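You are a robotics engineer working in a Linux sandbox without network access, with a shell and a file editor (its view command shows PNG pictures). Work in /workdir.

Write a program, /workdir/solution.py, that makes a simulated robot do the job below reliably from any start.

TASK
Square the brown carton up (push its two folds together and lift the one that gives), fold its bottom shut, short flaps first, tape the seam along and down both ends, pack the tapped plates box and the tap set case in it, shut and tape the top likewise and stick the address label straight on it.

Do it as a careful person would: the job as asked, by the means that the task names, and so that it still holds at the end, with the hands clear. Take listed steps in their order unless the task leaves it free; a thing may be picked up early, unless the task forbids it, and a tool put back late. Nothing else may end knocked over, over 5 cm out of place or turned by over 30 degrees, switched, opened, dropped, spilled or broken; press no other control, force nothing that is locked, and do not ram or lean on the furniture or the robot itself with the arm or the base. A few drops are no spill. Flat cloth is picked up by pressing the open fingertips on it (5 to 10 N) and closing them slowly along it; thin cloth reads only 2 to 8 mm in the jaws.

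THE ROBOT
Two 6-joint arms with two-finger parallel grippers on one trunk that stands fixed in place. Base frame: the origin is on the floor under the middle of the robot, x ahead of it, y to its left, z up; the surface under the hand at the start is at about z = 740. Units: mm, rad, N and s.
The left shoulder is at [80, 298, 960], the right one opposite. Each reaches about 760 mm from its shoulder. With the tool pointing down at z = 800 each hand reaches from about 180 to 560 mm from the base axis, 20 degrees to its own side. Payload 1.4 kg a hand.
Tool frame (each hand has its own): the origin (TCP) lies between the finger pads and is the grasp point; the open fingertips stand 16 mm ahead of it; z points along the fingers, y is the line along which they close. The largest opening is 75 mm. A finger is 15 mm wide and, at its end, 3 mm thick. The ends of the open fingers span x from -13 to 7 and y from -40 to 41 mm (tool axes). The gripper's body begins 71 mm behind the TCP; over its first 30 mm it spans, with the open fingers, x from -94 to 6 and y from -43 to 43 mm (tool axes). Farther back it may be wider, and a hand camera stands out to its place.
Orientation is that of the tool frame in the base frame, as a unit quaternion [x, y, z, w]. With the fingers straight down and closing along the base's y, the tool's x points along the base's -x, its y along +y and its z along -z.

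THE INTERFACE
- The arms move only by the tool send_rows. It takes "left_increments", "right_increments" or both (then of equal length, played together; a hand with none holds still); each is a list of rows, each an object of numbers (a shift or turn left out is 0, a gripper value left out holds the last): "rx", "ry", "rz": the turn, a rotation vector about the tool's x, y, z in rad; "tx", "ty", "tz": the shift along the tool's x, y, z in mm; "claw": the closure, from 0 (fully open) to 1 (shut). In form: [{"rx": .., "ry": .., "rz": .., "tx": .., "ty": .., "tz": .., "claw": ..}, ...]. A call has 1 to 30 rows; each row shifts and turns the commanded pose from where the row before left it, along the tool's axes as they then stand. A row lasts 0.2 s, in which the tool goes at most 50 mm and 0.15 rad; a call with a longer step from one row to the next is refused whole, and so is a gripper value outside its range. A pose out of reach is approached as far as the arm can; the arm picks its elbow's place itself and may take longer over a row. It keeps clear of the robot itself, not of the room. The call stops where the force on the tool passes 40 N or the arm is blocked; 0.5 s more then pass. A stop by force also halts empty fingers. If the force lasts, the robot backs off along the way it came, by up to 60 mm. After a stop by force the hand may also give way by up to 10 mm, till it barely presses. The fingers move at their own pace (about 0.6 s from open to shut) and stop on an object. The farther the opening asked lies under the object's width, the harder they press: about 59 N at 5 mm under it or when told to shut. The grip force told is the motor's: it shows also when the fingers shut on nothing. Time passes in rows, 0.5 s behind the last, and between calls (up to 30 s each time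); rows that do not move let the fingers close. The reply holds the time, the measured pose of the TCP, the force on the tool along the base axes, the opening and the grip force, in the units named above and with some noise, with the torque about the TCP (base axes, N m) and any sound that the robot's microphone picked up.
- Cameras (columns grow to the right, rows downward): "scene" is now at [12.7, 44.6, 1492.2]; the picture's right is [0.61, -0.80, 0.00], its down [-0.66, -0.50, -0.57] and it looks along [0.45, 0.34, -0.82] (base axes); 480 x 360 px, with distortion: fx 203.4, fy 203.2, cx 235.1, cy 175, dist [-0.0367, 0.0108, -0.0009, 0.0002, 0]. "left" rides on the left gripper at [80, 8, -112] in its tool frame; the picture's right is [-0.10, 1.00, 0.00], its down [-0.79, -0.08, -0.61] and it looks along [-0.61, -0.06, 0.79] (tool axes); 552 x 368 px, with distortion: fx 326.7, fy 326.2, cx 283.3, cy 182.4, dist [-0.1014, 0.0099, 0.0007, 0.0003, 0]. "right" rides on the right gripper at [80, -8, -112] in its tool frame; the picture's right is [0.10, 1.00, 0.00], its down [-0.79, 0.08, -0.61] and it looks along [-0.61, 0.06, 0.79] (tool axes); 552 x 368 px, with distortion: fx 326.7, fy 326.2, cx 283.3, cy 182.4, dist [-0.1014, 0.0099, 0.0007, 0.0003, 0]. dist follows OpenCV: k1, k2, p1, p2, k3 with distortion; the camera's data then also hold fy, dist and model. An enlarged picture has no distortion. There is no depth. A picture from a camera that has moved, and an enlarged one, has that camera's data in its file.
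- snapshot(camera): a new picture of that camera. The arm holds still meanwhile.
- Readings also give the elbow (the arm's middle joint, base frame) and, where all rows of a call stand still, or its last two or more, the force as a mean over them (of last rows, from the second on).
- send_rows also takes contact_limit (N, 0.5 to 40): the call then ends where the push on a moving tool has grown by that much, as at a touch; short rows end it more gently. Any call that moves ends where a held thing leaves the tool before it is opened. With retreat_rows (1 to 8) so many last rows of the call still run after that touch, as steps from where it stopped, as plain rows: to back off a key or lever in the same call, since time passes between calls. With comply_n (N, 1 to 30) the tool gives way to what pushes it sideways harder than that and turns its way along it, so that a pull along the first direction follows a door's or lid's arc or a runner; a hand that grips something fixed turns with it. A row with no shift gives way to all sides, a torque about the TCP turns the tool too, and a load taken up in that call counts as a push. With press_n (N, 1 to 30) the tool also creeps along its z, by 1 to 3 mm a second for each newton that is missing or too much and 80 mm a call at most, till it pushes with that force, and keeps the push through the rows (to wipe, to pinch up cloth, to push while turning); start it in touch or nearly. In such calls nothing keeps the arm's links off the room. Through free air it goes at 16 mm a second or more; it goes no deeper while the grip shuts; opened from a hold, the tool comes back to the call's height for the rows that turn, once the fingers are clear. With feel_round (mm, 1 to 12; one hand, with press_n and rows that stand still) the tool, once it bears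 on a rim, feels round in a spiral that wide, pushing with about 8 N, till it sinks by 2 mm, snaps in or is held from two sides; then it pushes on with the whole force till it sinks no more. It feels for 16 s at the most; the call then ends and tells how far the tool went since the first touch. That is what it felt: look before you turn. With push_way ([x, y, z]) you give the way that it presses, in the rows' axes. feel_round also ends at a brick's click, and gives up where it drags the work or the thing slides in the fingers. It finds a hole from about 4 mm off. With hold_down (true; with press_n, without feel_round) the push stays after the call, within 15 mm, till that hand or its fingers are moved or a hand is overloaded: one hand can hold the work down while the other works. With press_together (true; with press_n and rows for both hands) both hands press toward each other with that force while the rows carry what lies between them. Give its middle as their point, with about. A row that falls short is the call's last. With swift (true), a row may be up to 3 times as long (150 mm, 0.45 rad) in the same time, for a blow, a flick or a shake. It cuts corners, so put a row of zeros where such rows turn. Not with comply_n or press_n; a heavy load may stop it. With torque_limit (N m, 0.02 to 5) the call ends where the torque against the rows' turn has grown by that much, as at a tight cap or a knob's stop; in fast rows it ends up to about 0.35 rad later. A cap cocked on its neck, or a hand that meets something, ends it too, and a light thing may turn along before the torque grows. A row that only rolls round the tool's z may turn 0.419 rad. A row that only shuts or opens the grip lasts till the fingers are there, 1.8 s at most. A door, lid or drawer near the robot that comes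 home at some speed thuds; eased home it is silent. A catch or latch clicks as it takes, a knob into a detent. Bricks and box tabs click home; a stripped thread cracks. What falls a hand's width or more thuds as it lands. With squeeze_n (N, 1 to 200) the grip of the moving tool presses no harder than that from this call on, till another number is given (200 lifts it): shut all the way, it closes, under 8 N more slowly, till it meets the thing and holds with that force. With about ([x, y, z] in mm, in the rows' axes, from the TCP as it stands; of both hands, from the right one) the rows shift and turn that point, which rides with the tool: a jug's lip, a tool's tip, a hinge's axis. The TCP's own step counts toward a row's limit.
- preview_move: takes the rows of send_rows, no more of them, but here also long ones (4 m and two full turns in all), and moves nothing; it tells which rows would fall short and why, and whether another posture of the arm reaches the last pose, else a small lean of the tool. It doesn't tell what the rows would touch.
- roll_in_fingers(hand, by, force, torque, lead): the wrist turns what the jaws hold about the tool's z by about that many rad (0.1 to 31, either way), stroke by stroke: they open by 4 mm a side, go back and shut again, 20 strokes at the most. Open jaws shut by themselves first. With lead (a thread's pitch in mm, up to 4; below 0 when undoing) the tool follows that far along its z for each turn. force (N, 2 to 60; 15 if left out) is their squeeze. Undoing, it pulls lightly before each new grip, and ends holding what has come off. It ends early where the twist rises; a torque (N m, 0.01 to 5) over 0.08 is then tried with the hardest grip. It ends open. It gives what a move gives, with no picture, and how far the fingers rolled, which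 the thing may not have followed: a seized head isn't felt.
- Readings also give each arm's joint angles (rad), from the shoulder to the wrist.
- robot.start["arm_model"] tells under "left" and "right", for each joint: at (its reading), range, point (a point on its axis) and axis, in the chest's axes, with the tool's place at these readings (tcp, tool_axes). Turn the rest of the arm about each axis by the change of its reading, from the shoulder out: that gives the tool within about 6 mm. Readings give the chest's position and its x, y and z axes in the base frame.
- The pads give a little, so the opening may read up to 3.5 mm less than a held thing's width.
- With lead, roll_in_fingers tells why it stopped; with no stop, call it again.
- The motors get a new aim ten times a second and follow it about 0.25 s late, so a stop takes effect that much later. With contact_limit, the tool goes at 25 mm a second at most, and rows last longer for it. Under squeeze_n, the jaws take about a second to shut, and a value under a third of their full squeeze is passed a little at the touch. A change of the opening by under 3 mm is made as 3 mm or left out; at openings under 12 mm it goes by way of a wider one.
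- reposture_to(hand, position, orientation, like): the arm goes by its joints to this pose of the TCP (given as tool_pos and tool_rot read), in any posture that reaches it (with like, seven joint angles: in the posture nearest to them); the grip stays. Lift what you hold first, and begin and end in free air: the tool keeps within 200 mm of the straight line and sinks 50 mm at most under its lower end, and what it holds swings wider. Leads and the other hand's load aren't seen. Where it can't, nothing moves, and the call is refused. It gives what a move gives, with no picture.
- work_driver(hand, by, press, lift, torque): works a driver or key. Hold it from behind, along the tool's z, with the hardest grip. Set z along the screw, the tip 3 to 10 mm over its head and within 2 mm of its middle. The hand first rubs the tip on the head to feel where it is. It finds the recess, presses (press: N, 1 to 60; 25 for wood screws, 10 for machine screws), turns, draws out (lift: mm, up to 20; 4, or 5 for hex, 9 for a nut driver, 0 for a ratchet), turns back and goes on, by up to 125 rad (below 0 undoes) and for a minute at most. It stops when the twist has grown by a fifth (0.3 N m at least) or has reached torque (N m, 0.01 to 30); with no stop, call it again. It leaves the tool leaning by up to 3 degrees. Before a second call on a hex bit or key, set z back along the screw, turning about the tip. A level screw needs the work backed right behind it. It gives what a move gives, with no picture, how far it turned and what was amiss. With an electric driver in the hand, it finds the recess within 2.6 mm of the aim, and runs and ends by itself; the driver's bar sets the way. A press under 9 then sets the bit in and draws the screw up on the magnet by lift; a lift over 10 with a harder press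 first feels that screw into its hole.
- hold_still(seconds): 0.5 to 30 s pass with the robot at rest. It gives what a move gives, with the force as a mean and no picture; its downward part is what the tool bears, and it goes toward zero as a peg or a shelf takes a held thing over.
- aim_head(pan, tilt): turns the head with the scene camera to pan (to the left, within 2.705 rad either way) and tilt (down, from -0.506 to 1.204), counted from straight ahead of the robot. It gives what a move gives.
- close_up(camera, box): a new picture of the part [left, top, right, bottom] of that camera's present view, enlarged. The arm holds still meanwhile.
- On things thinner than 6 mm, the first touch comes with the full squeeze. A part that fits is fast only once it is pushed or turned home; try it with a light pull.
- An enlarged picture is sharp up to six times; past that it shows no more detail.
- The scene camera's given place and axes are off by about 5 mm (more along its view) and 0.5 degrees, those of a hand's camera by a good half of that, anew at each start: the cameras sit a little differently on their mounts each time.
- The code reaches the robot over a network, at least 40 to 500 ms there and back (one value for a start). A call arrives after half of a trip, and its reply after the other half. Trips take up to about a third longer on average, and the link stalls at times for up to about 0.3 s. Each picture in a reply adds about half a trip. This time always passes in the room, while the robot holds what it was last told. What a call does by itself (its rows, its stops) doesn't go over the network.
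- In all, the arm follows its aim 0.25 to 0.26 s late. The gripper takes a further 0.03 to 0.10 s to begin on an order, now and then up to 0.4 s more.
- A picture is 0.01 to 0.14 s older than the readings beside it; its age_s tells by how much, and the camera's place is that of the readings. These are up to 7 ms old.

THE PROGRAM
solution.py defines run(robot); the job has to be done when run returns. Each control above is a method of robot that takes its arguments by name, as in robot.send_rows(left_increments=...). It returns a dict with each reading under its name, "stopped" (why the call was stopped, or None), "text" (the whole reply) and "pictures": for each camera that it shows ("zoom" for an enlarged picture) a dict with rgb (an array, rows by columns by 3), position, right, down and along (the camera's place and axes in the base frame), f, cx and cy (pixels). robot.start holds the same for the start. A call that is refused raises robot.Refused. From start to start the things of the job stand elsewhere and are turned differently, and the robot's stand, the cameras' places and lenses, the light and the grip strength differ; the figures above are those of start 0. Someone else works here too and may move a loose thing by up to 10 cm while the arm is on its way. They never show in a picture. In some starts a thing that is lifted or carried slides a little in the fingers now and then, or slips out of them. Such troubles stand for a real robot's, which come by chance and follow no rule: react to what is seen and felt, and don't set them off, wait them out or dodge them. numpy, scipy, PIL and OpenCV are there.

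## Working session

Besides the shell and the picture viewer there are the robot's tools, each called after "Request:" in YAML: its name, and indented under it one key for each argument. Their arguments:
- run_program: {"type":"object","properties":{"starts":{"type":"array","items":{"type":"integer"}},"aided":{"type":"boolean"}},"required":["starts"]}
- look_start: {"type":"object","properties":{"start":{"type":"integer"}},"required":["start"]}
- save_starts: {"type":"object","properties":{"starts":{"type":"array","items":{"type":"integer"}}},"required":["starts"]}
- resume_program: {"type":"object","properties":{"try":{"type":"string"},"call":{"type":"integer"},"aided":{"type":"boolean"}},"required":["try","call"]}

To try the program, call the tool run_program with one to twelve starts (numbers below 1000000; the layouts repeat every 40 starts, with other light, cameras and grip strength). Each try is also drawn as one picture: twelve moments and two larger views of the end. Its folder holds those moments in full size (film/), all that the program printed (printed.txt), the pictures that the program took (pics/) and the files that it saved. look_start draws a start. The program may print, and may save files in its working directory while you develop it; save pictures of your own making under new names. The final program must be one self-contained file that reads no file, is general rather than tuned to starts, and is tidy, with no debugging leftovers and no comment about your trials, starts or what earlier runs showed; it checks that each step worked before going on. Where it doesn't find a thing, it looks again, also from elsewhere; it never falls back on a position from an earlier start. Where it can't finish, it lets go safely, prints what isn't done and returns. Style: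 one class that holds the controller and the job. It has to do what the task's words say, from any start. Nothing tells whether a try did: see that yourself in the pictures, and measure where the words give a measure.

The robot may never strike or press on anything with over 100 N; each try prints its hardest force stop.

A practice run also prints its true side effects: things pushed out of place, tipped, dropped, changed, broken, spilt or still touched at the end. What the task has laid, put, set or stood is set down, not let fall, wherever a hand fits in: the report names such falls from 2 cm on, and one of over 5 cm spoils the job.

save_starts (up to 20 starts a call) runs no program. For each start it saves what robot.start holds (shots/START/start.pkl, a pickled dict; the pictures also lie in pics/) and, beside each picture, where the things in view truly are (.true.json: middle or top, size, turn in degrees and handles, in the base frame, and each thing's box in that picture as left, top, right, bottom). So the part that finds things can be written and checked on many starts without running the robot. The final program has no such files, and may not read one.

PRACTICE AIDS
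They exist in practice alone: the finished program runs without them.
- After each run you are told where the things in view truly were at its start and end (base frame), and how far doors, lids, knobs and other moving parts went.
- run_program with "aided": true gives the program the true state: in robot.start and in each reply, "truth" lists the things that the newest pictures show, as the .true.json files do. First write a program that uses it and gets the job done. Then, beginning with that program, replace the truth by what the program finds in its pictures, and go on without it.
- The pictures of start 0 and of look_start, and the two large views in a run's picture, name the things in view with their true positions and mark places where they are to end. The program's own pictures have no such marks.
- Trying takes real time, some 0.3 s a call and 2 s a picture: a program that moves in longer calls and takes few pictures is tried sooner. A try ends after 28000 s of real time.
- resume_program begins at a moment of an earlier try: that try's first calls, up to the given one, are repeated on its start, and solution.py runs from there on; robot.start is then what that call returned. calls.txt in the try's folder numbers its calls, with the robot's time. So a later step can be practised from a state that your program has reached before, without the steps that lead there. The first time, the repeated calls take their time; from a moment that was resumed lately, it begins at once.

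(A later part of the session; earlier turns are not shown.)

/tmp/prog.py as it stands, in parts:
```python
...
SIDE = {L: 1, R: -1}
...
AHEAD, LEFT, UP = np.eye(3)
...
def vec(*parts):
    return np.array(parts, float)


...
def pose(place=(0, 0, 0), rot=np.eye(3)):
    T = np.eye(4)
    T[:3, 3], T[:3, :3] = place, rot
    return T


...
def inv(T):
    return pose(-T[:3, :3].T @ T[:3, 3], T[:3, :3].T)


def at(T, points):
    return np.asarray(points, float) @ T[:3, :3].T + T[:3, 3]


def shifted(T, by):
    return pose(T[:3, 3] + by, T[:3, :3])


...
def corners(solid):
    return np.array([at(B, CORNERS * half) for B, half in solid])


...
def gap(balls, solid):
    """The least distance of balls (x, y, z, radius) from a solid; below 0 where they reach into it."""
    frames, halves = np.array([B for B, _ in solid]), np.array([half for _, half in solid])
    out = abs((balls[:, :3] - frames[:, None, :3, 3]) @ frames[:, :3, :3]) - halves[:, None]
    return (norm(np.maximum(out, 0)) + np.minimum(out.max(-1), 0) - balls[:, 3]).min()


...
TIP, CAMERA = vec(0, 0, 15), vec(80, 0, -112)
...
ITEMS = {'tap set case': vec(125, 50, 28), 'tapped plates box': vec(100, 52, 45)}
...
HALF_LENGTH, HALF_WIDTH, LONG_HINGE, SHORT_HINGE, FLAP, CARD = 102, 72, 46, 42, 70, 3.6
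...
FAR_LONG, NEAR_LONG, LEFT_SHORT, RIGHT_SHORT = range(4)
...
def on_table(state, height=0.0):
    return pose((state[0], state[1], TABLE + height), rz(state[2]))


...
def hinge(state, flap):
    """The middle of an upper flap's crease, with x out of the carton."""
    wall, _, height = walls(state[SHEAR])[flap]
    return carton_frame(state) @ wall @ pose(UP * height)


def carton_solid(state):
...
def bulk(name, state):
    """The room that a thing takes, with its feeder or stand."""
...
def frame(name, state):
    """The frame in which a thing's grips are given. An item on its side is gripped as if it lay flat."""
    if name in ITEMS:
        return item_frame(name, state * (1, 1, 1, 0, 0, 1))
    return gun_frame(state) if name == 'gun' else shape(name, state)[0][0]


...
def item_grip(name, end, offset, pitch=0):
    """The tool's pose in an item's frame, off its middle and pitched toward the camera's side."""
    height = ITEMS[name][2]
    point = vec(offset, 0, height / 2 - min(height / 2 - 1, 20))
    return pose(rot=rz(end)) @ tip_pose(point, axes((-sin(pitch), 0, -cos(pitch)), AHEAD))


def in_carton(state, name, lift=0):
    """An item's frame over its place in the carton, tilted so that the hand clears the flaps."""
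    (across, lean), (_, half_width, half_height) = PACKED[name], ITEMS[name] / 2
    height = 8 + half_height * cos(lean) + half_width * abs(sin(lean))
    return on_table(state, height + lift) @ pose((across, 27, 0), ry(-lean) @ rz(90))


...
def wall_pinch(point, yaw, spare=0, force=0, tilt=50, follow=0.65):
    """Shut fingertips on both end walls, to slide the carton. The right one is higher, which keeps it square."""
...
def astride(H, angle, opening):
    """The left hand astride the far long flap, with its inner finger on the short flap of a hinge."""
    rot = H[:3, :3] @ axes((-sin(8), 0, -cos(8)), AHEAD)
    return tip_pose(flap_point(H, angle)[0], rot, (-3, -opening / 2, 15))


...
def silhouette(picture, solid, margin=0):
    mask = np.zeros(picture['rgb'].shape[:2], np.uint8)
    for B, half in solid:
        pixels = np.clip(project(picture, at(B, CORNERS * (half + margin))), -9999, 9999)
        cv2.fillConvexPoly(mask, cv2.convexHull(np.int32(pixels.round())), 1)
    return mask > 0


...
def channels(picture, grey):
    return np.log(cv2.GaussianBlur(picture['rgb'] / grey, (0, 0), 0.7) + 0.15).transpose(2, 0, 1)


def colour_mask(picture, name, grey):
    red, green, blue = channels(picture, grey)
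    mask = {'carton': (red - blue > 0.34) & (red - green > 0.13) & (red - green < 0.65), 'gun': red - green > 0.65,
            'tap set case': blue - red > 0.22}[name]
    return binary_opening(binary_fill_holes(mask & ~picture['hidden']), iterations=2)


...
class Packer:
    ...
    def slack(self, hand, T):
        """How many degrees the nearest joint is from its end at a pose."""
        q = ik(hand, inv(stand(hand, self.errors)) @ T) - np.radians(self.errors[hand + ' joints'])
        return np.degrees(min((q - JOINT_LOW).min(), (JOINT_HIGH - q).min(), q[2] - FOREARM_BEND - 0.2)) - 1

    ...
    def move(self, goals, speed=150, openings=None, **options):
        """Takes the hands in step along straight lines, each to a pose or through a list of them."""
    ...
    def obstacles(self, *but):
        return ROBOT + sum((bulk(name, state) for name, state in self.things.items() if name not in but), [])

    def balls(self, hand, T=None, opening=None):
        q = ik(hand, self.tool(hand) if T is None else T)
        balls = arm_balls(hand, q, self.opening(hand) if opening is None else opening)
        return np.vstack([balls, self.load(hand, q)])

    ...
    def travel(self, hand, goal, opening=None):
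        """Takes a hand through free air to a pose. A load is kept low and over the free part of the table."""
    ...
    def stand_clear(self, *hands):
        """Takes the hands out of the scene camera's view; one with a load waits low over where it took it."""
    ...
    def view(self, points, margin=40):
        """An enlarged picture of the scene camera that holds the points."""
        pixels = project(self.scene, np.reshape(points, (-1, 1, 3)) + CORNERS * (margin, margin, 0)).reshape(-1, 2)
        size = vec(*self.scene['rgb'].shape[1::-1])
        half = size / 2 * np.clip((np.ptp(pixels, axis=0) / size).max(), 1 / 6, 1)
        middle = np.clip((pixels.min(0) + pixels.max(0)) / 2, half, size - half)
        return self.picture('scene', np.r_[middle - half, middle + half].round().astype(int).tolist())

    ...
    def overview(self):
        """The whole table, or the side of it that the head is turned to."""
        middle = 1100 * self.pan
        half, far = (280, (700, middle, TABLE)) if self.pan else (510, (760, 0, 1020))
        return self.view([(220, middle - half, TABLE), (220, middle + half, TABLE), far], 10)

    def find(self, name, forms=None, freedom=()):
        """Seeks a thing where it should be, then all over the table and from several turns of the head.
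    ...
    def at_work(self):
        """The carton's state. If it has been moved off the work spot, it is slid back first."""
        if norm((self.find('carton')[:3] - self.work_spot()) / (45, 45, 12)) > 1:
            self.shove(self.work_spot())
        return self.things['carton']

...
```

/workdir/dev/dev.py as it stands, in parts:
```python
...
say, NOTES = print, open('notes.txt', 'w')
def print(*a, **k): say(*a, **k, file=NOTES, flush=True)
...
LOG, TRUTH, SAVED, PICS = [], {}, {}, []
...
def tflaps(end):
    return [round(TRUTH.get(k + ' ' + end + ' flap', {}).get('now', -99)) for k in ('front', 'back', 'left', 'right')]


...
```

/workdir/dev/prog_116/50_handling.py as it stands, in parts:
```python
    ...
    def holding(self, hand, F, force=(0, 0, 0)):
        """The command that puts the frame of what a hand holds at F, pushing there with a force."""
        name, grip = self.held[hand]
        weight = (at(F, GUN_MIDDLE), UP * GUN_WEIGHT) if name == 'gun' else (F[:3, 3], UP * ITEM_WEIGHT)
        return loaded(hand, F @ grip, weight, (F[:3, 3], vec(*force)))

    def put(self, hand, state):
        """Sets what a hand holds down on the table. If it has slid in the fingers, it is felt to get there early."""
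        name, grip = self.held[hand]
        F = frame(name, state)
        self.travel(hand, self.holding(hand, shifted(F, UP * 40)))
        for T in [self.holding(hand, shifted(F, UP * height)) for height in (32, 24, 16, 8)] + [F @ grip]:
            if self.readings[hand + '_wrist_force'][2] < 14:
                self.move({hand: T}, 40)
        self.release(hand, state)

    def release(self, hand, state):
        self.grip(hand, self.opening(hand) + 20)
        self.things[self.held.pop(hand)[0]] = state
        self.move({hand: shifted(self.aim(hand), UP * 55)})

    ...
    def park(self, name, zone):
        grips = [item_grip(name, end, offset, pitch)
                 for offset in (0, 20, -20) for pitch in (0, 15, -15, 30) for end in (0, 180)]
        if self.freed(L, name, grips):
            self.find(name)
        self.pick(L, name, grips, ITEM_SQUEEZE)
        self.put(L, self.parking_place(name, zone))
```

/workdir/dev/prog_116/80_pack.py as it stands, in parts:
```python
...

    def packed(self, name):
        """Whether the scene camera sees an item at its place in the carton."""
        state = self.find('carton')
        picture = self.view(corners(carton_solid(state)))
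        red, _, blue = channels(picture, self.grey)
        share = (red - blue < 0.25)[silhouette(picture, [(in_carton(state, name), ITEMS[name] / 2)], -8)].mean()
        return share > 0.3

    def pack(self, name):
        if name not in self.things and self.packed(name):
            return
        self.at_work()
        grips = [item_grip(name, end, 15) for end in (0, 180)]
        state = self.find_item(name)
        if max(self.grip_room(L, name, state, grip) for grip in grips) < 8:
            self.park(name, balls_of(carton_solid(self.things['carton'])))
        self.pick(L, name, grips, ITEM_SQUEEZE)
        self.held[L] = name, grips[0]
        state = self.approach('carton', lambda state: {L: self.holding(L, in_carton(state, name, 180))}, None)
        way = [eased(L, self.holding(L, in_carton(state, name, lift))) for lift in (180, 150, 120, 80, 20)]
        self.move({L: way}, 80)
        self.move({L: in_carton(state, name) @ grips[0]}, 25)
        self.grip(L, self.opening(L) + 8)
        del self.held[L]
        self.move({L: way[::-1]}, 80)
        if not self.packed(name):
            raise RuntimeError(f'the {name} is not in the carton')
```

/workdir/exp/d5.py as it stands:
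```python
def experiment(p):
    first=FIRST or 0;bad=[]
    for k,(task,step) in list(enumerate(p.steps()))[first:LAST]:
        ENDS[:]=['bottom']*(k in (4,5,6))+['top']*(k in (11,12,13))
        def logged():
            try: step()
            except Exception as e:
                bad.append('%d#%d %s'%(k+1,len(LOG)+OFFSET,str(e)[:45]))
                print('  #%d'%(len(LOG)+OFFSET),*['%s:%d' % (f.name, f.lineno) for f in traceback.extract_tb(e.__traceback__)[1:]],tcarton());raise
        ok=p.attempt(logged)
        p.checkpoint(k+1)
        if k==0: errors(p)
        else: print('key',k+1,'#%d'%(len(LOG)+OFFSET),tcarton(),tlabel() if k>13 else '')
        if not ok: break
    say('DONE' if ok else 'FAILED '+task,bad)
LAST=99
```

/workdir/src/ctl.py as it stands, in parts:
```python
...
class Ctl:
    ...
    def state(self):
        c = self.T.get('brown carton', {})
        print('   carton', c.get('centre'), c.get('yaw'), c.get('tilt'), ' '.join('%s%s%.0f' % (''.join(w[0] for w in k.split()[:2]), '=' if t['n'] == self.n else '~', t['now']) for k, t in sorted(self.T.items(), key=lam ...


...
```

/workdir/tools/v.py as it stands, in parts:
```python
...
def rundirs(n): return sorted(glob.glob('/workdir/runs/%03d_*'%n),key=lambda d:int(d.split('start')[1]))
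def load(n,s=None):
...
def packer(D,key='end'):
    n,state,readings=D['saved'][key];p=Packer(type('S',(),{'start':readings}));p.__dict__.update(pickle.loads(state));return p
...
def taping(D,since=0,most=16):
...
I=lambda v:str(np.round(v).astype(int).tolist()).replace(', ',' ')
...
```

View /workdir/view/a.png

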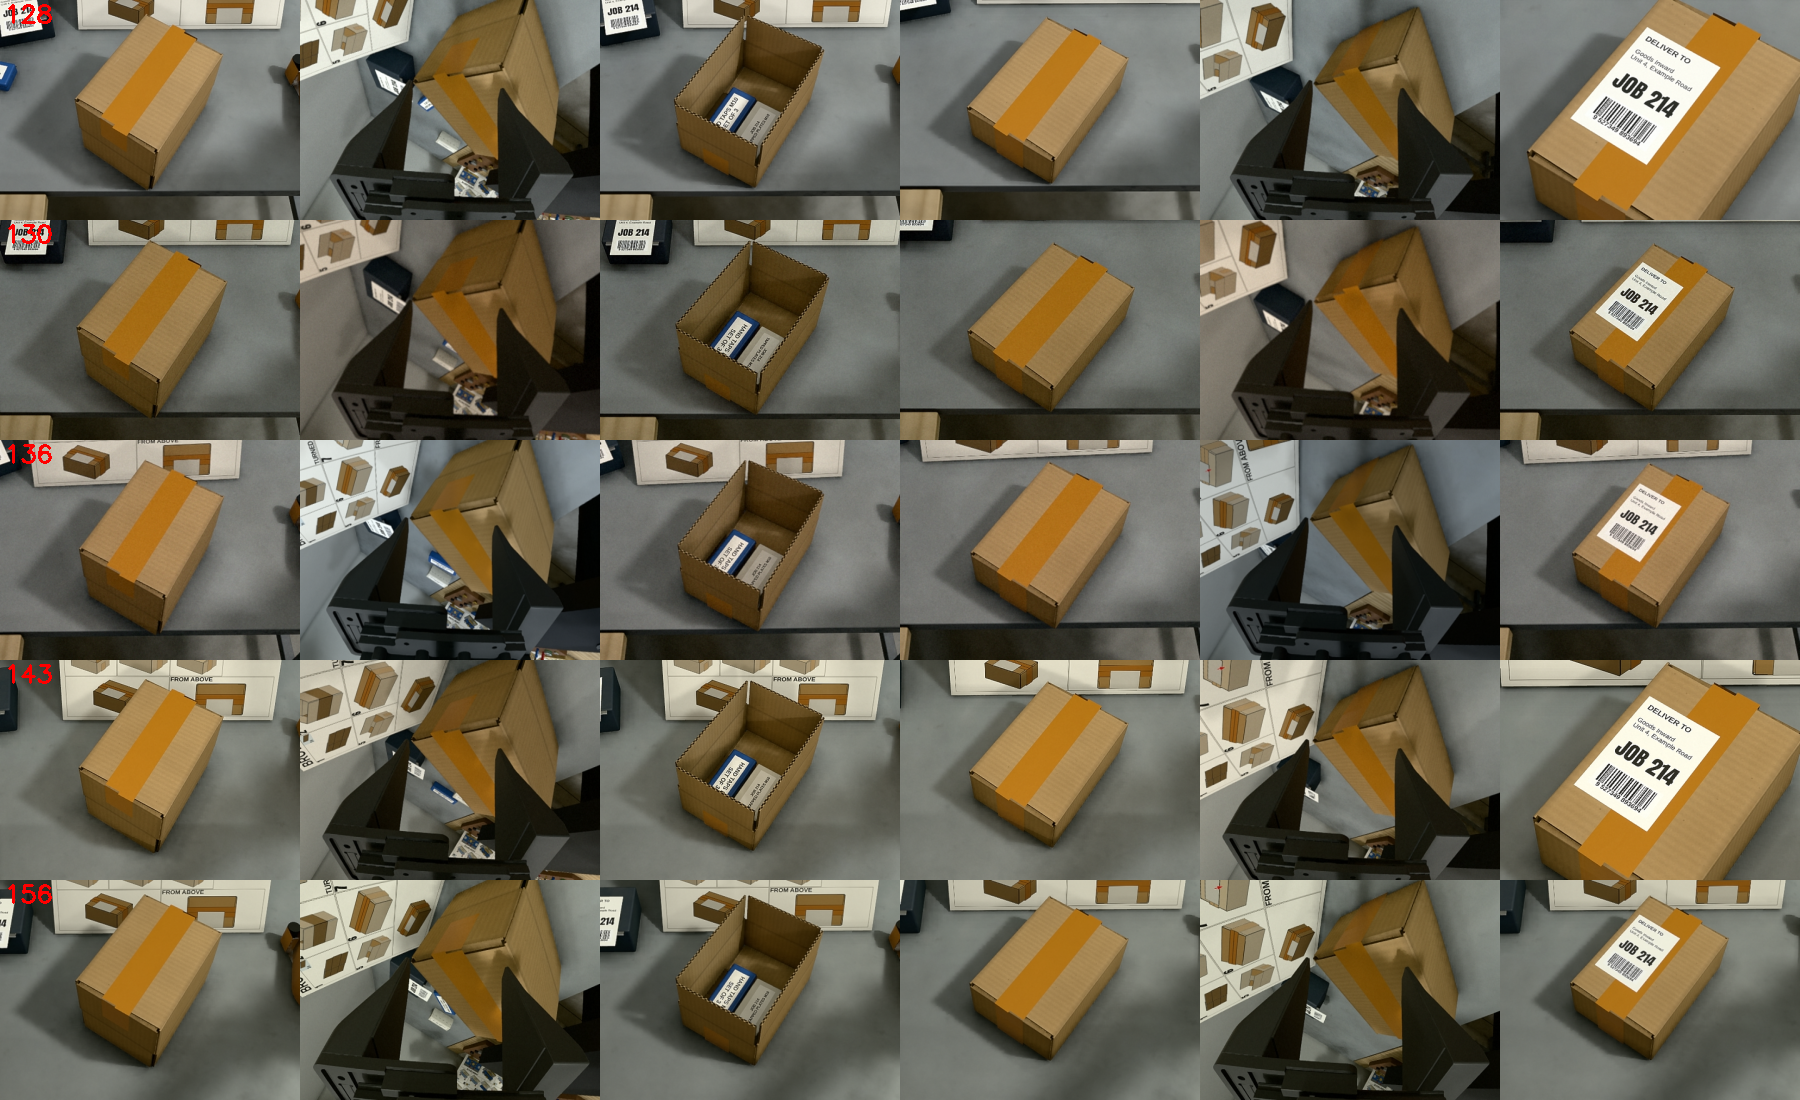

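```bash
cd /workdir && cat > /tmp/a.py <<'E'
exec(open('tools/v.py').read())
D=load(116,143);G=D['log'];last=None
for i,l in enumerate(G):
    for t in l.get('truth') or []:
        if t['name']=='leaflet':
            if last is None or t['centre']!=last[1]: print(last and last[0],i+1,t['centre'],l['who'][-3:])
            last=i+1,t['centre']
print({k:v[0] for k,v in D['saved'].items()})
p=packer(D,1);B=bulk('leaflet',p.things['leaflet'])
o=sorted((round(gap(p.balls(h,l['tool'][h],0),B)),i+1,h[0],l['who'][-3],I(l[h+'_wrist_force'])) for i,l in enumerate(G) if l['control']=='send_rows' and i>160 for h in SIDE)
print(o[:12])
taping(D,0,15)
E
python3 /tmp/a.py; cat prog/70_tape.py
```

```text
None 1 [641.0, -80.0, 873.0] ['calibrate', 'survey', 'turn_head']
656 663 [642.0, -80.0, 873.0] ['fold_rest', 'approach', 'travel']
674 704 [647.0, -78.0, 873.0] ['still_there', 'picture', 'picture']
{1: 159, 2: 276, 3: 306, 4: 317, 5: 344, 6: 383, 7: 532, 8: 581, 9: 592, 10: 610, 11: 628, 12: 654, 13: 694, 14: 760, 15: 778, 16: 797, 17: 819, 'end': 819}
[(-2, 674, 'r', 'logged', '[-2 0 2]'), (-1, 663, 'r', 'fold_rest', '[-3 0 1]'), (10, 536, 'r', 'shove', '[-2 1 1]'), (14, 668, 'r', 'fold', '[-2 0 0]'), (14, 669, 'r', 'fold', '[1 0 0]'), (15, 665, 'r', 'logged', '[2 1 0]'), (15, 670, 'r', 'fold', '[3 0 -1]'), (15, 671, 'r', 'fold', '[3 -1 0]'), (16, 666, 'r', 'fold', '[-1 0 0]'), (16, 667, 'r', 'fold', '[-3 0 0]'), (16, 672, 'r', 'fold', '[-1 -1 0]'), (16, 673, 'r', 'fold_rest', '[-1 0 0]')]
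[389.3 -39.9  59.1]
427 roller [0 -135 -55] d [13 -8 67] F [2 -2 -3] handle err [13 -5 -1]  [398.  -38.5 856. ] y5
428 roller [1 -104 -55] d [12 -40 9] F [-1 -8 -4] handle err [10 -12 1]  [398. -38. 856.] y59.0
429 roller [-2 -104 -10] d [-8 94 -17] F [-1 -5 -6] handle err [10 -11 0] rip [398. -38. 856.] y59.0
430 roller [-1 -87 33] d [-8 77 -14] F [1 -2 -4] handle err [11 -6 0]  [397.5 -38.5 856. ] y5
431 roller [-3 -90 9] d [16 -7 36] F [-3 2 4] handle err [12 -5 3] rip [397.5 -38.5 856. ] y5
432 roller [7 -64 10] d [-20 -41 -12] F [0 -1 6] handle err [10 -7 2] rip [397.5 -38.5 856. ] y5
442 roller [5 24 11] d [-14 -81 -12] F [0 -1 6] handle err [10 -8 1] snap [397.  -39.5 856. ] y5
443 roller [-1 79 11] d [-16 -37 -19] F [0 -1 4] handle err [9 -7 0] rip, rip [397.  -39.5 856. ] y5
444 roller [-3 126 -2] d [-5 -28 -5] F [-1 0 -4] handle err [9 -5 -3] rip [397.  -39.5 856. ] y5
445 roller [-1 128 -18] d [5 -7 26] F [0 0 -4] handle err [9 -5 -3]  [397.  -39.5 856. ] y5
446 roller [-3 114 -17] d [6 6 12] F [1 3 -4] handle err [9 -3 -3]  [397.  -39.5 856. ] y5
447 roller [-5 110 -17] d [-2 -20 20] F [0 8 -3] handle err [9 -2 -1] rip [397.  -39.5 856. ] y5
448 roller [-2 111 -58] d [-31 -57 83] F [1 7 -2] handle err [9 -2 0] rip, rip [397.  -39.5 856. ] y5
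449 roller [3 113 -57] d [-36 -59 40] F [0 5 -4] handle err [9 -3 -2] snap [397.  -39.5 856. ] y5
450 roller [0 149 47] d [-9 -71 -83] F [-1 -1 -5] handle err [9 -4 -3]  [397.  -39.5 856. ] y5

    # Taping

    def gun_rest(self, way=lambda state: []):
        """A place for the gun in the hand beside the work, turned so that the hand can take it either way round,
        and can go through the poses that way gives for it."""
        others = self.obstacles('carton') + [(on_table(self.work_spot()), vec(170, 130, 100))]

        def merit(state):
            now, *later = (min(self.slack(R, shifted(gun_frame(state) @ grip, UP * height)) for height in (0, 80))
                           for grip in (self.held[R][1], TAPING_GRIP, *CARRYING_GRIPS[:2]))
            now = min(now, gap(balls_of(bulk('gun', state), 40), others) - 15, *(self.slack(R, T) for T in way(state)))
            return min(now, 3), min(now, *later)

        return max((vec(x, y, yaw, 0) for x in (400, 430, 460) for y in (-330, -355, -380) for yaw in range(-60, 181, 10)),
                   key=merit)

    def find_gun(self):
        """The gun's state. If it has fallen badly, it is first brought to lie in the open, right side up."""
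        for _ in range(6):
            try:
                state = self.find('gun', [(0,), (180,)])
            except RuntimeError:
                state = self.find('gun', [(-90,), (90,)])
            if on_edge(state):
                self.drag(R, 'gun', state[2] + vec(1, -1) * state[ROLL])
            elif not self.freed(R, 'gun', TURNING_GRIPS if state[ROLL] else CARRYING_GRIPS):
                if not state[ROLL]:
                    return state
                self.turn_gun_over()
        raise RuntimeError('the gun does not come to lie right')

    def turn_gun_over(self):
        """Lifts the gun by its handle in a light grip, so that it swings nose down, and lays it down the other way."""
        def way(state):
            return [shifted(gun_frame(state) @ pose(rot=ry(55 * part)) @ gun_grip(-20, hanging * part, end), -UP * 4 * part)
                    for part in np.linspace(1, 0, 6)]

        self.pick(R, 'gun', TURNING_GRIPS, 10)
        end = 0 if self.held[R][1][1, 1] > 0 else 180
        self.move({R: [eased(R, shifted(self.aim(R), UP * height)) for height in (80, 160, 240)]}, 60)
        self.grip(R, 0)
        hanging = min(range(40, 141, 5), key=lambda pitch: (self.tool(R) @ inv(gun_grip(-20, pitch, end)))[2, 0])
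        self.held[R] = 'gun', gun_grip(-20, 0, end)
        state = self.gun_rest(way)
        self.held[R] = 'gun', gun_grip(-20, hanging, end)
        self.travel(R, shifted(way(state)[0], UP * 35))
        self.move({R: way(state)[0]}, 40)
        self.grip(R, 0, 10)
        self.move({R: way(state)}, 50)
        self.release(R, state)

    def take_gun(self):
        """Takes the gun for taping. Where the wrist cannot turn that far as the gun lies, it is laid anew."""
        for _ in range(3):
            state = self.find_gun()
            if self.gun_home is None:
                self.gun_home = state
            if self.grip_room(R, 'gun', state, TAPING_GRIP) > 10:
                break
            self.pick(R, 'gun', CARRYING_GRIPS)
            self.put(R, self.gun_rest())
        self.pick(R, 'gun', [TAPING_GRIP])

    def return_gun(self):
        for _ in range(4):
            state = self.find_gun()
            if norm((state - self.gun_home)[:2]) < 18 and abs(wrapped(state[2] - self.gun_home[2])) < 8:
                return
            both = [grip for grip in CARRYING_GRIPS
                    if min(self.grip_room(R, 'gun', place, grip) for place in (state, self.gun_home)) > 4]
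            self.pick(R, 'gun', both or CARRYING_GRIPS)
            self.put(R, self.gun_home if both else self.gun_rest())
        raise RuntimeError('the gun does not come back to its place')

    def run_tape(self, press):
        """Rolls the tape up one end of the carton, along the seam and down the other end, and cuts it."""
        def gun(along, height, slope, ahead=0, down=0):
            return self.holding(R, gun_on(state, along, height, slope), rz(state[2]) @ (0, ahead, -down))

        def roll(*stations, speed=30):
            """Gives how far along the seam and how high the roller has got."""
            self.heard = ''
            self.move({R: [gun(*station) for station in stations]}, speed)
            return (inv(lid(state)) @ self.tool(R) @ inv(self.held[R][1]))[1:3, 3]

        wall = HALF_LENGTH + CARD / 2 + ROLLER
        state = self.approach('carton', lambda state: {L: seam_hold(state, 65)}, 50)
        self.move({L: seam_hold(state, 40, 2)}, 40)
        self.bear_down(L, lambda force: seam_hold(state, 3, force), 20)
        self.travel(R, gun(-wall - 20, 0, 96))
        roll((-wall - 20, -58, 96), speed=80)
        roll((-wall, -58, 96, 7.5))
        roll((-wall, -12, 96, 7.5))
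        lag = -88 - roll((-wall, -2, 96, 1), (-wall, 32, 96), (-88, 32, 95))[0]
        _, level = roll((lag - 88, 32, 95), (lag - 88, ROLLER, 95), (lag - 92, ROLLER, 95, 0, 9))
        if level < -3:
            raise RuntimeError('the roller does not get onto the carton')
        roll((lag - 45, level, 95, 0, press))
        self.move({L: [seam_hold(state, 0), shifted(seam_hold(state, 45), rz(state[2]) @ LEFT * 40)]}, 80)
        self.travel(L, side_hold(state, 35), 24)
        self.move({L: side_hold(state, 0)}, 40)
        self.bear_down(L, lambda force: side_hold(state, 0, force), 24)
        lag = 85 - roll((0, level, 85, 0, press), (50, level, 65, 0, press), (85, level, 54, 0, press))[0]
        roll((lag + 104, level, 47, 0, press), (lag + 112, level - 2, 45, 0, 3))
        for out in (12, 22, 32):
            if roll((wall + out, level - 8, 43), (wall + out, level - 28, 43))[1] < level - 15:
                break
        else:
            raise RuntimeError("the roller does not get over the carton's edge")
        face = roll((wall, level - 28, 43, -2))[0]
        end = 2 * level - 95 - roll((face, level - 27, 43, -6.5))[1]
        roll((face, end, 43, -6.5), speed=20)
        for slope in (50, 58, 66, 74):
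            roll((face, end, slope, -3))
            if 'snap' in self.heard:
                break
        roll((wall + 35, -58, 55), (wall + 35, 45, 55), speed=80)
        self.move({L: [side_hold(state, 0), side_hold(state, 35)]}, 60)
        state[UPPER] = 90
        self.stand_clear(L)

    def tape(self):
        lower = self.things['carton'][LOWER]
        for press in (7.5, 9.5, 10.5):
            self.find('carton', [form(upper=(fold, fold, 90, 90), lower=lower) for fold in (LONG_REST, 90)])
            shut = self.taped()
            self.things['carton'][UPPER][:2] = 90 if shut else LONG_REST
            if shut:
                return
            self.take_gun()
            self.run_tape(press)
            self.put(R, self.gun_rest())
        raise RuntimeError('the tape has a gap')

    def taped(self):
        """Whether tape lies along the whole seam and down both ends. A hand's camera looks at the far end."""
        state = self.at_work()
        top = lid(state)
        near, far = (at(top, [(0, end * 104, -depth) for depth in (12, 30, 48)]) for end in (1, -1))
        seam = at(top, [(0, along, 0) for along in range(-90, 91, 15)])
        if not tape_shows(self.view(corners(carton_solid(state))), self.grey, np.r_[near, seam], top[:3, 0]):
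            return False
        self.travel(R, end_outlook(state), 75)
        return tape_shows(self.picture(R), self.grey, far, top[:3, 0])
```

```bash
cd /workdir && sed -n 262,300p prog/60_carton.py; sed -n 102,116p prog/15_poses.py; ./show routes; cat > /tmp/a.py <<'E'
exec(open('tools/v.py').read())
D=load(116,143);G=D['log'];last=None
p=packer(D,1);B=bulk('leaflet',p.things['leaflet'])
for i in (661,662,663,672,673,674,675,676):
    l=G[i];b=p.balls(R,l['tool'][R],0);g=[gap(x[None],B) for x in b];k=np.argmin(g)
    print(i+1,l['who'][-3:],round(g[k]),k,len(b),I(b[k]),I(at(inv(l['tool'][R]),b[k,:3])),I(at(l['tool'][R],TIP)))
E
python3 /tmp/a.py
```

```text
            if reached > goal - 5:
                return
            if norm(self.readings[hand + '_wrist_force']) > 21:
                break
            angle = np.clip(reached + 22, angle, goal)
        raise RuntimeError('a flap does not go down')

    def fold_rest(self):
        """Sweeps the left short flap down and folds the long ones over it."""
        def ready(state, out=60, spare=25):
            point = at(carton_frame(state), (22, 0, SHORT_HINGE - 13))
            roomy = gap(self.balls(R, wall_pinch(point, state[2], 25)[R], 0), self.obstacles('carton')) > 10
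            return {L: astride(hinge(state, LEFT_SHORT) @ pose((out, -22, 0)), 0, 70),
                    R: wall_pinch(point, state[2], spare, **({} if roomy else {'tilt': 40, 'follow': 0.35}))[R]}

        self.at_work()
        self.grip(L, 70)
        self.grip(R, 0)
        state = self.approach('carton', ready, None)
        short = hinge(state, LEFT_SHORT) @ pose(LEFT * -22)
        near, far = (shifted(hinge(state, flap), rz(state[2]) @ LEFT * 30) for flap in (NEAR_LONG, FAR_LONG))
        self.move(ready(state, 20, 0), 60)
        self.fold(L, short, lambda angle: astride(short, angle, 70), 97)
        self.push_on({L: [astride(short @ pose(LEFT * -10), 95, 44)] * 4}, openings={L: 44})
        self.move({R: ready(state)[R]}, 60)
        state[UPPER][LEFT_SHORT] = 92
        self.travel(R, on_flap(R, near, -20), 70)
        self.fold(R, near, lambda angle: on_flap(R, near, angle))
        self.relax(L)
        self.move({L: [flap_pinch(L, far, 85), flap_pinch(L, far, 85, 60), on_flap(L, far, -20, lean=30)]}, 100, {L: 70})
        self.fold(L, far, lambda angle: on_flap(L, far, angle, lean=30))
        self.wait(8)
        self.move({L: [on_flap(L, far, angle, lean=30) for angle in range(85, 0, -10)],
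                   R: [on_flap(R, near, angle) for angle in range(85, 0, -10)]})
        state[UPPER][:2] = LONG_REST


def wall_pinch(point, yaw, spare=0, force=0, tilt=50, follow=0.65):
    """Shut fingertips on both end walls, to slide the carton. The right one is higher, which keeps it square."""
    poses = {}
    for hand, side in SIDE.items():
        inward = rz(yaw) @ LEFT * -side
        tip = point - inward * (HALF_LENGTH + 1.5 + spare) - UP * side * 5
        rot = axes((0, -side * sin(tilt), -cos(tilt)), -AHEAD)
        rot = rz(follow * yaw) @ rot if yaw * side > 0 else rot @ rz(yaw / 2)
        corner = vec(6 * np.clip(rot[:, 0] @ inward * 10, -1, 1), 0, 15)
        poses[hand] = loaded(hand, eased(hand, tip_pose(tip, rot, corner)), (tip, inward * force))
    return poses


    def routes(self, hand, goal, opening):
        """Yields lists of joint angles that lead a hand to a pose past all that is known, by few and short detours."""
        solid, other = self.obstacles() + TABLE_TOP, self.balls(OTHER[hand])

        def clearance(q):
            balls = np.vstack([arm_balls(hand, q, opening), self.load(hand, q)])
            return min(gap(balls, solid), (cdist(balls[:, :3], other[:, :3]) - balls[:, 3:] - other[:, 3]).min() - 20)

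        def free(a, b):
            for q in np.linspace(a, b, 2 + int(abs(b - a) @ reach / 20)):
                if clearance(q) < min(22, *(near - 3 + abs(q - end) @ reach / 12 for end, near in ends)):
                    return False
            return True

        reach = vec(400, 400, 330, 240, 180, 100)
        start, end = ik(hand, self.aim(hand)), ik(hand, goal)
        ends = [(start, clearance(start)), (end, clearance(end))]
        if free(start, end):
            yield [start, end]
            return
        trees = [[start]], [[end]]
        for attempt in range(1500):
            grown, met = trees[attempt % 2], trees[1 - attempt % 2]
            way = grown[int(len(grown) * self.random.random() ** 3)]
            via = way[-1] + self.random.normal(0, self.random.uniform(20, 130) / reach)
            via = np.clip(via, np.maximum(JOINT_LOW + 0.15, (-1.3, -0.4, 0.7, -2, -1.3, -3)), JOINT_HIGH - 0.2)
            if np.allclose(ik(hand, fk(hand, via)), via) and clearance(via) > 22 and free(way[-1], via):
                grown.append(way + [via])
                for rest in met[:1] + sorted(met[1:], key=lambda w: abs(w[-1] - via) @ reach)[:2]:
                    if free(via, rest[-1]):
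                        yield (grown[-1] + rest[::-1])[::-1 if attempt % 2 else 1]

662 ['fold_rest', 'approach', 'travel'] 408 90 131 [323 -503 1109 15] [-81 31 -84] [262 -488 993]
663 ['fold_rest', 'approach', 'travel'] -1 33 131 [610 -150 864 0] [-97 30 -56] [511 -89 821]
664 ['view', 'picture', 'picture'] -1 33 131 [610 -150 864 0] [-97 30 -56] [511 -89 821]
673 ['fold_rest', 'push_on', 'move'] 16 33 131 [591 -136 863 0] [-97 30 -56] [491 -75 821]
674 ['logged', 'fold_rest', 'move'] -2 33 131 [611 -149 862 0] [-97 30 -56] [511 -89 820]
675 ['logged', 'fold_rest', 'travel'] 247 33 131 [370 -181 945 0] [-97 30 -56] [293 -121 868]
676 ['fold', 'push_on', 'move'] 237 33 131 [382 -163 946 0] [-97 30 -56] [305 -104 869]
677 ['fold', 'push_on', 'move'] 228 33 131 [391 -149 943 0] [-97 30 -56] [313 -90 866]
```

```bash
cd /workdir && python3 - <<'E'
def sub(f,a,b):
    s=open(f).read();assert s.count(a)==1,(f,a);open(f,'w').write(s.replace(a,b))
sub('prog/60_carton.py',"""            roomy = gap(self.balls(R, wall_pinch(point, state[2], 25)[R], 0), self.obstacles('carton')) > 10
            return {L: astride(hinge(state, LEFT_SHORT) @ pose((out, -22, 0)), 0, 70),
                    R: wall_pinch(point, state[2], spare, **({} if roomy else {'tilt': 40, 'follow': 0.35}))[R]}
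""","""            backing = wall_pinch(point, state[2], spare)[R]
            if gap(self.balls(R, wall_pinch(point, state[2], 25)[R], 0), self.obstacles('carton')) < 10:
                backing = wall_pinch(point, state[2], 0.55 * spare, tilt=40, follow=0.35)[R]
            return {L: astride(hinge(state, LEFT_SHORT) @ pose((out, -22, 0)), 0, 70), R: backing}
""")
E
cat > exp/x.py <<'E'
LAST=13
_e=experiment
def experiment(p):
    _e(p);p.stand_clear();p.overview();say(TRUTH['leaflet']['centre'],TRUTH['leaflet']['n']==len(LOG),tflaps('top'))
E
./build -r 116_start143 12 exp/d5.py exp/x.py
```

```text
resume 116_start143 654
```

Request:
resume_program:
  try: "116_start143"
  call: 654
  aided: true

```text
start 143: the program ran to its end; ended at 1351 s after 49 calls; force stops 0; side effects: none; picture: runs/117_start143/film.png
truly, at the start (base frame, mm): brown carton middle [416.0, -9.0, 742.0], turned -99.0 degrees; tapped plates box middle [298.0, 342.0, 762.0], turned 5.0 degrees; brown carton inside top [377.0, -2.0, 813.0], turned -99.0 degrees; tap set case middle [380.0, 218.0, 754.0], turned -82.0 degrees; address label middle [537.0, 281.0, 815.0], turned -82.0 degrees; brown carton back bottom flap middle [313.0, -134.0, 751.0], turned to 0.0 degrees (shut 90.0, open 0.0); brown carton front bottom flap middle [336.0, 4.0, 742.0], turned to 0.0 degrees (shut 90.0, open 0.0); brown carton left bottom flap middle [345.0, 34.0, 748.0], turned to 0.0 degrees (shut 90.0, open 0.0); brown carton back wall middle [394.0, -147.0, 751.0], turned to 178.0 degrees (shut 90.0, open 0.0); brown carton left wall middle [421.0, 21.0, 748.0], turned to 2.0 degrees (shut 90.0, open 0.0); label feeder middle [563.0, 284.0, 777.0], turned -82.0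 degrees; brown carton back top flap middle [474.0, -160.0, 751.0], turned to 0.0 degrees (shut 90.0, open 0.0); brown carton front top flap middle [496.0, -22.0, 742.0], turned to 0.0 degrees (shut 90.0, open 0.0); brown carton left top flap middle [497.0, 9.0, 748.0], turned to 0.0 degrees (shut 90.0, open 0.0); red tape gun middle [373.0, -349.0, 769.0], turned 5.0 degrees; leaflet middle [641.0, -80.0, 873.0], turned -90.0 degrees
truly, at the end (base frame, mm): brown carton middle [435.0, 22.0, 787.0], turned -35.0 degrees; tapped plates box middle [360.0, -49.0, 769.0], turned -33.0 degrees; brown carton inside top [394.0, -37.0, 748.0], turned -35.0 degrees; tap set case middle [391.0, 1.0, 761.0], turned 147.0 degrees; address label middle [537.0, 281.0, 815.0], turned -82.0 degrees
truly, parts that move: brown carton back bottom flap turns from 90 (shut) to 0 (open) degrees: 0 at the start, 0 to 90.4 on the way, 90 at the end; brown carton front bottom flap turns from 90 (shut) to 0 (open) degrees: 0 at the start, 0 to 90.4 on the way, 90 at the end; brown carton left bottom flap turns from 90 (shut) to 0 (open) degrees: 0 at the start, -2 to 100.8 on the way, 89.7 at the end; brown carton back wall turns from 90 (shut) to 0 (open) degrees: 178 at the start, 45 to 178 on the way, 92 at the end; brown carton left wall turns from 90 (shut) to 0 (open) degrees: 2 at the start, 2 to 135 on the way, 88 at the end; brown carton back top flap turns from 90 (shut) to 0 (open) degrees: 0 at the start, -1.1 to 90.2 on the way, 52.9 at the end; brown carton front top flap turns from 90 (shut) to 0 (open) degrees: 0 at the start, -0.5 to 87 on the way, 49.9 at the end; brown carton left top flap turns from 90 (shut) to 0 (open) degrees: 0 at the start, -0.1 to 98.3 on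 the way, 88.3 at the end
DONE []
[641.0, -80.0, 873.0] False [50, 53, 88, 94]
```

```bash
cd /workdir && cat prog/85_label.py; sed -n 140,171p prog/15_poses.py; ./show call; ./show play
```

```text
    # Labelling

    def take_label(self):
        def near(state, grip, back=0, up=0):
            return frame('label', state) @ pose((-back, 0, up)) @ label_grip(*grip)

        def room(grip):
            poses = [near(state, grip, *by) for by in ((0, 0), (30, 8), (70, 100))]
            return min(self.room(L, poses, 30, self.obstacles('label') + TABLE_TOP), 14)

        state = self.find('label')
        grip = max(itertools.product(range(18, 51, 4), (1, -1)), key=room)
        state = self.approach('label', lambda state: {L: near(state, grip, 30, 8)}, 30)
        self.move({L: near(state, grip)}, 40)
        self.grip(L, 0)
        self.move({L: [near(state, grip, *by) for by in ((10, 4), (30, 18), (55, 50), (70, 100))]}, 40)
        self.held[L], self.lifted[L] = ('label', label_grip(-14, grip[1])), self.aim(L)

    def stick_label(self):
        """Lays the label down from its far edge on, and holds it there while the fingers draw out from under it."""
        side = self.held[L][1][:3, 0] @ LEFT
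        state = self.approach('carton', lambda state: {L: shifted(laying(state, side, 40), UP * 25)}, None)
        self.move({L: [laying(state, side, angle) for angle in range(40, -1, -8)]}, 30)
        self.travel(R, dabbing(state, -5, height=35), 0)
        self.move({R: dabbing(state, -5, force=7)}, 30)
        del self.held[L]
        self.move({L: [laying(state, side, 3)] * 4}, 30, {L: 14})
        self.move({L: [laying(state, side, 3, 35), laying(state, side, 30, 50)]}, 30)
        self.move({R: dabbing(state, -5, height=40)}, 80)
        self.misleading = np.r_[self.misleading, balls_of([(label_place(state), LABEL / 2 + (5, 5, 0))], 5)]

    def press_label(self):
        self.find('carton')
        state = self.approach('carton', lambda state: {R: dabbing(state, 0, height=40)}, 0)
        self.move({R: [dabbing(state, along, across, *dab) for across in (0, -25, 25)
                       for along in (10, 29, 48, -10, -29, -48) for dab in ((12, 0), (0, 8), (0, 8), (0, 8), (12, 0))]}, 60)
        self.move({R: dabbing(state, -48, 25, 40)}, 80)
        place = label_place(self.find('carton'))
        middle = np.r_[place[:2, 3], bearing(place[:, 0])]
        seen, fit = find_bright(self.view(corners([(place, LABEL / 2)])), (pose(UP * place[2, 3]), LABEL / 2),
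                                middle, (30, 30, 25))
        if fit < 0.45 or abs(seen[2] - middle[2]) > 6:
            raise RuntimeError('the label is not straight on the carton')

    def label(self):
        if L not in self.held:
            self.at_work()
            self.take_label()
        self.stick_label()

def flap_pinch(hand, H, height, out=0):
    """Fingers astride a standing flap."""
    return eased(hand, tip_pose(at(H, (out, 0, height)), across_hinge(hand, H, 0, 24)))


def short_pinches(state, hands, height):
    return {hand: flap_pinch(hand, hinge(state, {L: LEFT_SHORT, R: RIGHT_SHORT}[hand]), height) for hand in hands}


def flap_point(H, angle):
    """The point of a flap's outer face that is pushed, and the way of the push."""
    flap = H @ pose(rot=ry(-angle))
    return at(flap, (CARD / 2, 0, np.interp(angle, (40, 90), (55, 45)))), -flap[:3, 0]


def on_flap(hand, H, angle, opening=70, tilt=28, lean=0, force=0):
    """The inner one of two open fingers on a flap's outer face."""
    point, way = flap_point(H, angle)
    rot = across_hinge(hand, H, tilt, lean)
    tip = vec(0, -np.sign(rot[:, 1] @ H[:3, 0]) * (opening / 2 + 2), 15)
    return loaded(hand, eased(hand, tip_pose(point, rot, tip), tip), (point, way * force))


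def astride(H, angle, opening):
    """The left hand astride the far long flap, with its inner finger on the short flap of a hinge."""
    rot = H[:3, :3] @ axes((-sin(8), 0, -cos(8)), AHEAD)
    return tip_pose(flap_point(H, angle)[0], rot, (-3, -opening / 2, 15))


def together(poses):
    return {hand: [pair[hand] for pair in poses] for hand in poses[0]}
    def call(self, control, **arguments):
        reply = getattr(self.robot, control)(**arguments)
        self.readings.update(reply)
        self.heard += str(reply.get('heard') or '')
        return reply

    def play(self, paths, openings=None, **options):
        """Sends each hand through its poses, one a row."""
        for first in range(0, max(map(len, paths.values())), 30):
            arguments, sent = {}, dict(self.sent)
            for hand, path in paths.items():
                rows = arguments[hand + '_increments'] = []
                for T in path[first:first + 30]:
                    goal = self.motors(hand, T)
                    step = inv(sent[hand]) @ goal
                    rows.append(dict(zip(('rx', 'ry', 'rz', 'tx', 'ty', 'tz'), np.r_[rotvec(step), step[:3, 3]].tolist())))
                    if openings and hand in openings:
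                        rows[-1]['claw'] = float(np.clip(1 - openings[hand] / 75, 0, 1))
                    sent[hand] = goal
            reply = self.call('send_rows', **arguments, **options)
            self.sent = sent
            if 'held thing left' in str(reply['stopped']):
                self.held.pop(L if 'left hand' in reply['stopped'] else R, None)
            if reply['stopped'] or 'out of reach' in reply['text']:
                self.sent.update({hand: self.read_pose(hand) for hand in (SIDE if reply['stopped'] else paths)})
                raise RuntimeError(reply['stopped'] or 'a pose was out of reach')
```

```bash
cd /workdir && cat > /tmp/a.py <<'E'
import pickle,zlib,glob,numpy as np
O={};n=0;dur=[]
for f in sorted(glob.glob('runs/*/log.pkl')):
    try: D=pickle.loads(zlib.decompress(open(f,'rb').read()))
    except Exception: continue
    G=D['log']
    if D.get('offset') or len(G)<500: continue
    n+=1;t0=0
    for i,l in enumerate(G):
        if l['who'][-2:] in (['pick','grip'],['take_label','grip']): t0=l['time_s']
        if l['who'][-2:]==['pack','grip']: dur.append([G[j]['time_s']-t0 for j in (i-4,i-1) if 'time_s' in G[j]][:2])
        if 'held thing' in str(l['stopped']): O.setdefault((l['who'][-3],l['who'][-2],'left' if 'left hand' in l['stopped'] else 'right'),[]).append(round(l['time_s']-t0,1))
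print(n,np.median([d for d in dur if len(d)==2],axis=0))
for k,v in sorted(O.items()): print(k,sorted(v))
E
time python3 /tmp/a.py; sed -n 245,300p prog/10_geometry.py
```

```text
86 [ 7.6 13.1]
('pack', 'approach', 'left') [2.8, 3.5, 3.7, 4.7, 5.0, 5.2, 5.3, 5.3, 5.4, 7.1, 8.1]
('pack', 'pick', 'left') [1.4, 1.8]
('park', 'pick', 'left') [2.7]
('park', 'put', 'left') [2.3, 3.1, 3.7, 4.8, 5.7, 5.8, 8.0, 8.3]
('return_gun', 'put', 'right') [1.9]
('run_tape', 'approach', 'right') [1.8]
('take_gun', 'put', 'right') [2.0]
('tape', 'put', 'right') [92.2, 121.3]
('tape', 'run_tape', 'right') [13.5, 20.6, 21.6]


# The things. Each has a state that begins with x, y and yaw.

ROBOT = [(pose((0, 0, 600)), vec(148, 400, 293)), (pose((-110, 0, 1200)), vec(110, 110, 400))]
TABLE_TOP = [(pose((500, 0, TABLE - 50)), vec(600, 1200, 50))]
ITEMS = {'tap set case': vec(125, 50, 28), 'tapped plates box': vec(100, 52, 45)}
ITEM_WEIGHT, ITEM_SQUEEZE = 1.5, 22
LABEL, LABEL_LEVEL = vec(114, 76, 0.2), 815.0
LEAFLET_LEAN = 31
HALF_LENGTH, HALF_WIDTH, LONG_HINGE, SHORT_HINGE, FLAP, CARD = 102, 72, 46, 42, 70, 3.6
HALF_FLAT = 172
LONG_REST = 53  # the fold to which a long flap springs back
# The carton's state goes on with its roll about its length (0 standing), its shear (88 when flat) and
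# the folds of the flaps at the end that is up when it stands, and at the other.
ROLL, SHEAR, UPPER, LOWER = 3, 4, slice(5, 9), slice(9, 13)
FAR_LONG, NEAR_LONG, LEFT_SHORT, RIGHT_SHORT = range(4)


def form(roll=0, shear=0, upper=0, lower=0):
    return np.r_[roll, shear, np.ones(4) * upper, np.ones(4) * lower]


def on_table(state, height=0.0):
    return pose((state[0], state[1], TABLE + height), rz(state[2]))


def carton_frame(state):
    """The middle of the walls, with x across the carton, y along it and z toward its upper end."""
    lying = max(HALF_WIDTH * cos(state[SHEAR]), 4.5) + CARD / 2
    standing = LONG_HINGE + max(FLAP * cos(state[LOWER][0]), CARD / 2)
    return on_table(state, lying if state[ROLL] else standing) @ pose(rot=ry(state[ROLL]))


def walls(shear):
    """For each wall its pose in the carton's frame, with x outward, its half length and its half height."""
    length, width = vec(HALF_LENGTH, HALF_WIDTH) - 2 * (1 - cos(shear))
    across = vec(max(width * cos(shear), 4.5), width * sin(shear), 0)
    return [(pose(across), length, LONG_HINGE), (pose(-across, rz(180)), length, LONG_HINGE),
            (pose(LEFT * length, rz(90 + shear)), width, SHORT_HINGE),
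            (pose(-LEFT * length, rz(270 + shear)), width, SHORT_HINGE)]


def hinge(state, flap):
    """The middle of an upper flap's crease, with x out of the carton."""
    wall, _, height = walls(state[SHEAR])[flap]
    return carton_frame(state) @ wall @ pose(UP * height)


def carton_solid(state):
    solid = []
    for (wall, half, height), upper, lower in zip(walls(state[SHEAR]), state[UPPER], state[LOWER]):
        solid.append((wall, vec(CARD / 2, half, height)))
        for end, fold in ((1, upper), (-1, lower)):
            flap = wall @ pose(UP * end * height, ry(-end * fold)) @ pose(UP * end * FLAP / 2)
            solid.append((flap, vec(CARD / 2, half - 3, FLAP / 2)))
real	0m26.466s
user	0m20.812s
sys	0m3.396s
```

```bash
cd /workdir && cat > /tmp/a.py <<'E'
exec(open('tools/v.py').read())
O={};ims=[]
for d in rundirs(116)+rundirs(103)+rundirs(100):
    D=load(d);p=packer(D);G=D['log'];S=D['saved']
    if 11 not in S: continue
    for k in (9,10,11):
        q=[q for q in D['pics'] if q['n']<=S[k][0] and q['camera']=='scene'][-1];state=packer(D,k).things['carton']
        mouth=silhouette(q,[(on_table(state,2*LONG_HINGE+FLAP),vec(HALF_WIDTH-12,HALF_LENGTH-12,0))])
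        red,_,blue=channels(q,p.grey)
        case=colour_mask(q,'tap set case',p.grey)&mouth
        hull=np.zeros(case.shape,np.uint8)
        if case.any(): cv2.fillConvexPoly(hull,cv2.convexHull(np.argwhere(case)[:,::-1]),1)
        O.setdefault(k,[]).append((case[mouth].mean(),((red-blue<.25)&(hull==0))[mouth].mean(),((red-blue<.25)&~case)[mouth].mean()))
np.set_printoptions(precision=3)
for k,v in O.items(): print(k,len(v),np.min(v,0),np.max(v,0))
E
python3 /tmp/a.py
```

```text
9 34 [0.    0.004 0.004] [0.    0.006 0.006]
10 34 [0.055 0.008 0.015] [0.106 0.012 0.088]
11 34 [0.055 0.087 0.091] [0.107 0.125 0.196]
```

```bash
cd /workdir && python3 - <<'E'
def sub(f,a,b):
    s=open(f).read();assert s.count(a)==1,(f,a);open(f,'w').write(s.replace(a,b))
f='prog/50_handling.py'
s=open(f).read();a=s.index("    def put(");b=s.index("    def release(")
s=s[:a]+'''    def lower(self, hand, F):
        """Lowers what a hand holds into a frame just below, or till it is felt to bear on something."""
        for T in [self.holding(hand, shifted(F, UP * height)) for height in (32, 24, 16, 8)] + [F @ self.held[hand][1]]:
            if self.readings[hand + '_wrist_force'][2] < 14:
                self.move({hand: T}, 40)

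    def put(self, hand, state):
        F = frame(self.held[hand][0], state)
        self.travel(hand, self.holding(hand, shifted(F, UP * 40)))
        self.lower(hand, F)
        self.release(hand, state)

'''+s[b:];open(f,'w').write(s)
f='prog/80_pack.py'
s=open(f).read();a=s.index("    def packed(");b=s.index("        grips = [")
s=s[:a]+'''    def look_inside(self):
        """The shares of blue and of pale things in what the scene camera sees through the carton's opening."""
        state = self.find('carton')
        picture = self.view(corners(carton_solid(state)))
        red, _, blue = channels(picture, self.grey)
        opening = on_table(state, 2 * LONG_HINGE + FLAP), vec(HALF_WIDTH - 12, HALF_LENGTH - 12, 0)
        warmth = (red - blue)[silhouette(picture, [opening])]
        return vec(np.mean(warmth < -0.25), np.mean(abs(warmth) < 0.25))

    def is_fuller(self):
        return abs(self.look_inside() - self.contents).sum() > 0.04

    def pack(self, name):
        if name not in self.things and self.is_fuller():
            return
        self.at_work()
        self.contents = self.look_inside()
'''+s[b:];open(f,'w').write(s)
sub(f,"120, 80, 20)","120, 80, 40)")
sub(f,"self.move({L: in_carton(state, name) @ grips[0]}, 25)","self.lower(L, in_carton(state, name))")
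sub(f,"if not self.packed(name)","if not self.is_fuller()")
E
./show __init__; cat > /tmp/a.py <<'E'
exec(open('tools/v.py').read())
O=[];F=[]
for d in rundirs(116)+rundirs(103)+rundirs(100):
    D=load(d);S=D['saved'];G=D['log']
    for k,name in zip((10,11),ITEMS):
        if k in S:
            p=packer(D,k);p.held[L]=name,item_grip(name,0,15)
            O.append([p.slack(L,p.holding(L,in_carton(p.things['carton'],name,h))) for h in (0,16,32,40)])
    F+=[[G[i-j]['left_wrist_force'][2] for j in (2,1)] for i,l in enumerate(G) if l['who'][-2:]==['pack','grip']]
print(np.min(O,0),np.percentile(F,[0,50,95,100],0))
E
python3 /tmp/a.py; ./show at_work
```

```text
    def __init__(self, robot):
        self.robot = robot
        self.readings = dict(robot.start)
        self.heard = ''
        self.random = np.random.default_rng(0)
        self.errors = {part: np.zeros(6) for part in USUAL_ERRORS}
        self.sent = {hand: self.read_pose(hand) for hand in SIDE}
        self.things = {}  # the state of each thing that stands on the table
        self.held = {}  # for a hand, the name of what it holds and the tool's pose in that thing's frame
        self.lifted = {}  # for a hand, its pose just after it took that thing up
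        self.pan = self.scene = self.grey = self.edge = None
        self.misleading = None  # balls on what would mislead a search for the carton by its colour
        self.gun_home = None

[20.  17.4 14.7 13.3] [[-5.4 -2.8]
 [-3.1  0.9]
 [-0.6  9. ]
 [-0.2  9.8]]
    def at_work(self):
        """The carton's state. If it has been moved off the work spot, it is slid back first."""
        if norm((self.find('carton')[:3] - self.work_spot()) / (45, 45, 12)) > 1:
            self.shove(self.work_spot())
        return self.things['carton']
```

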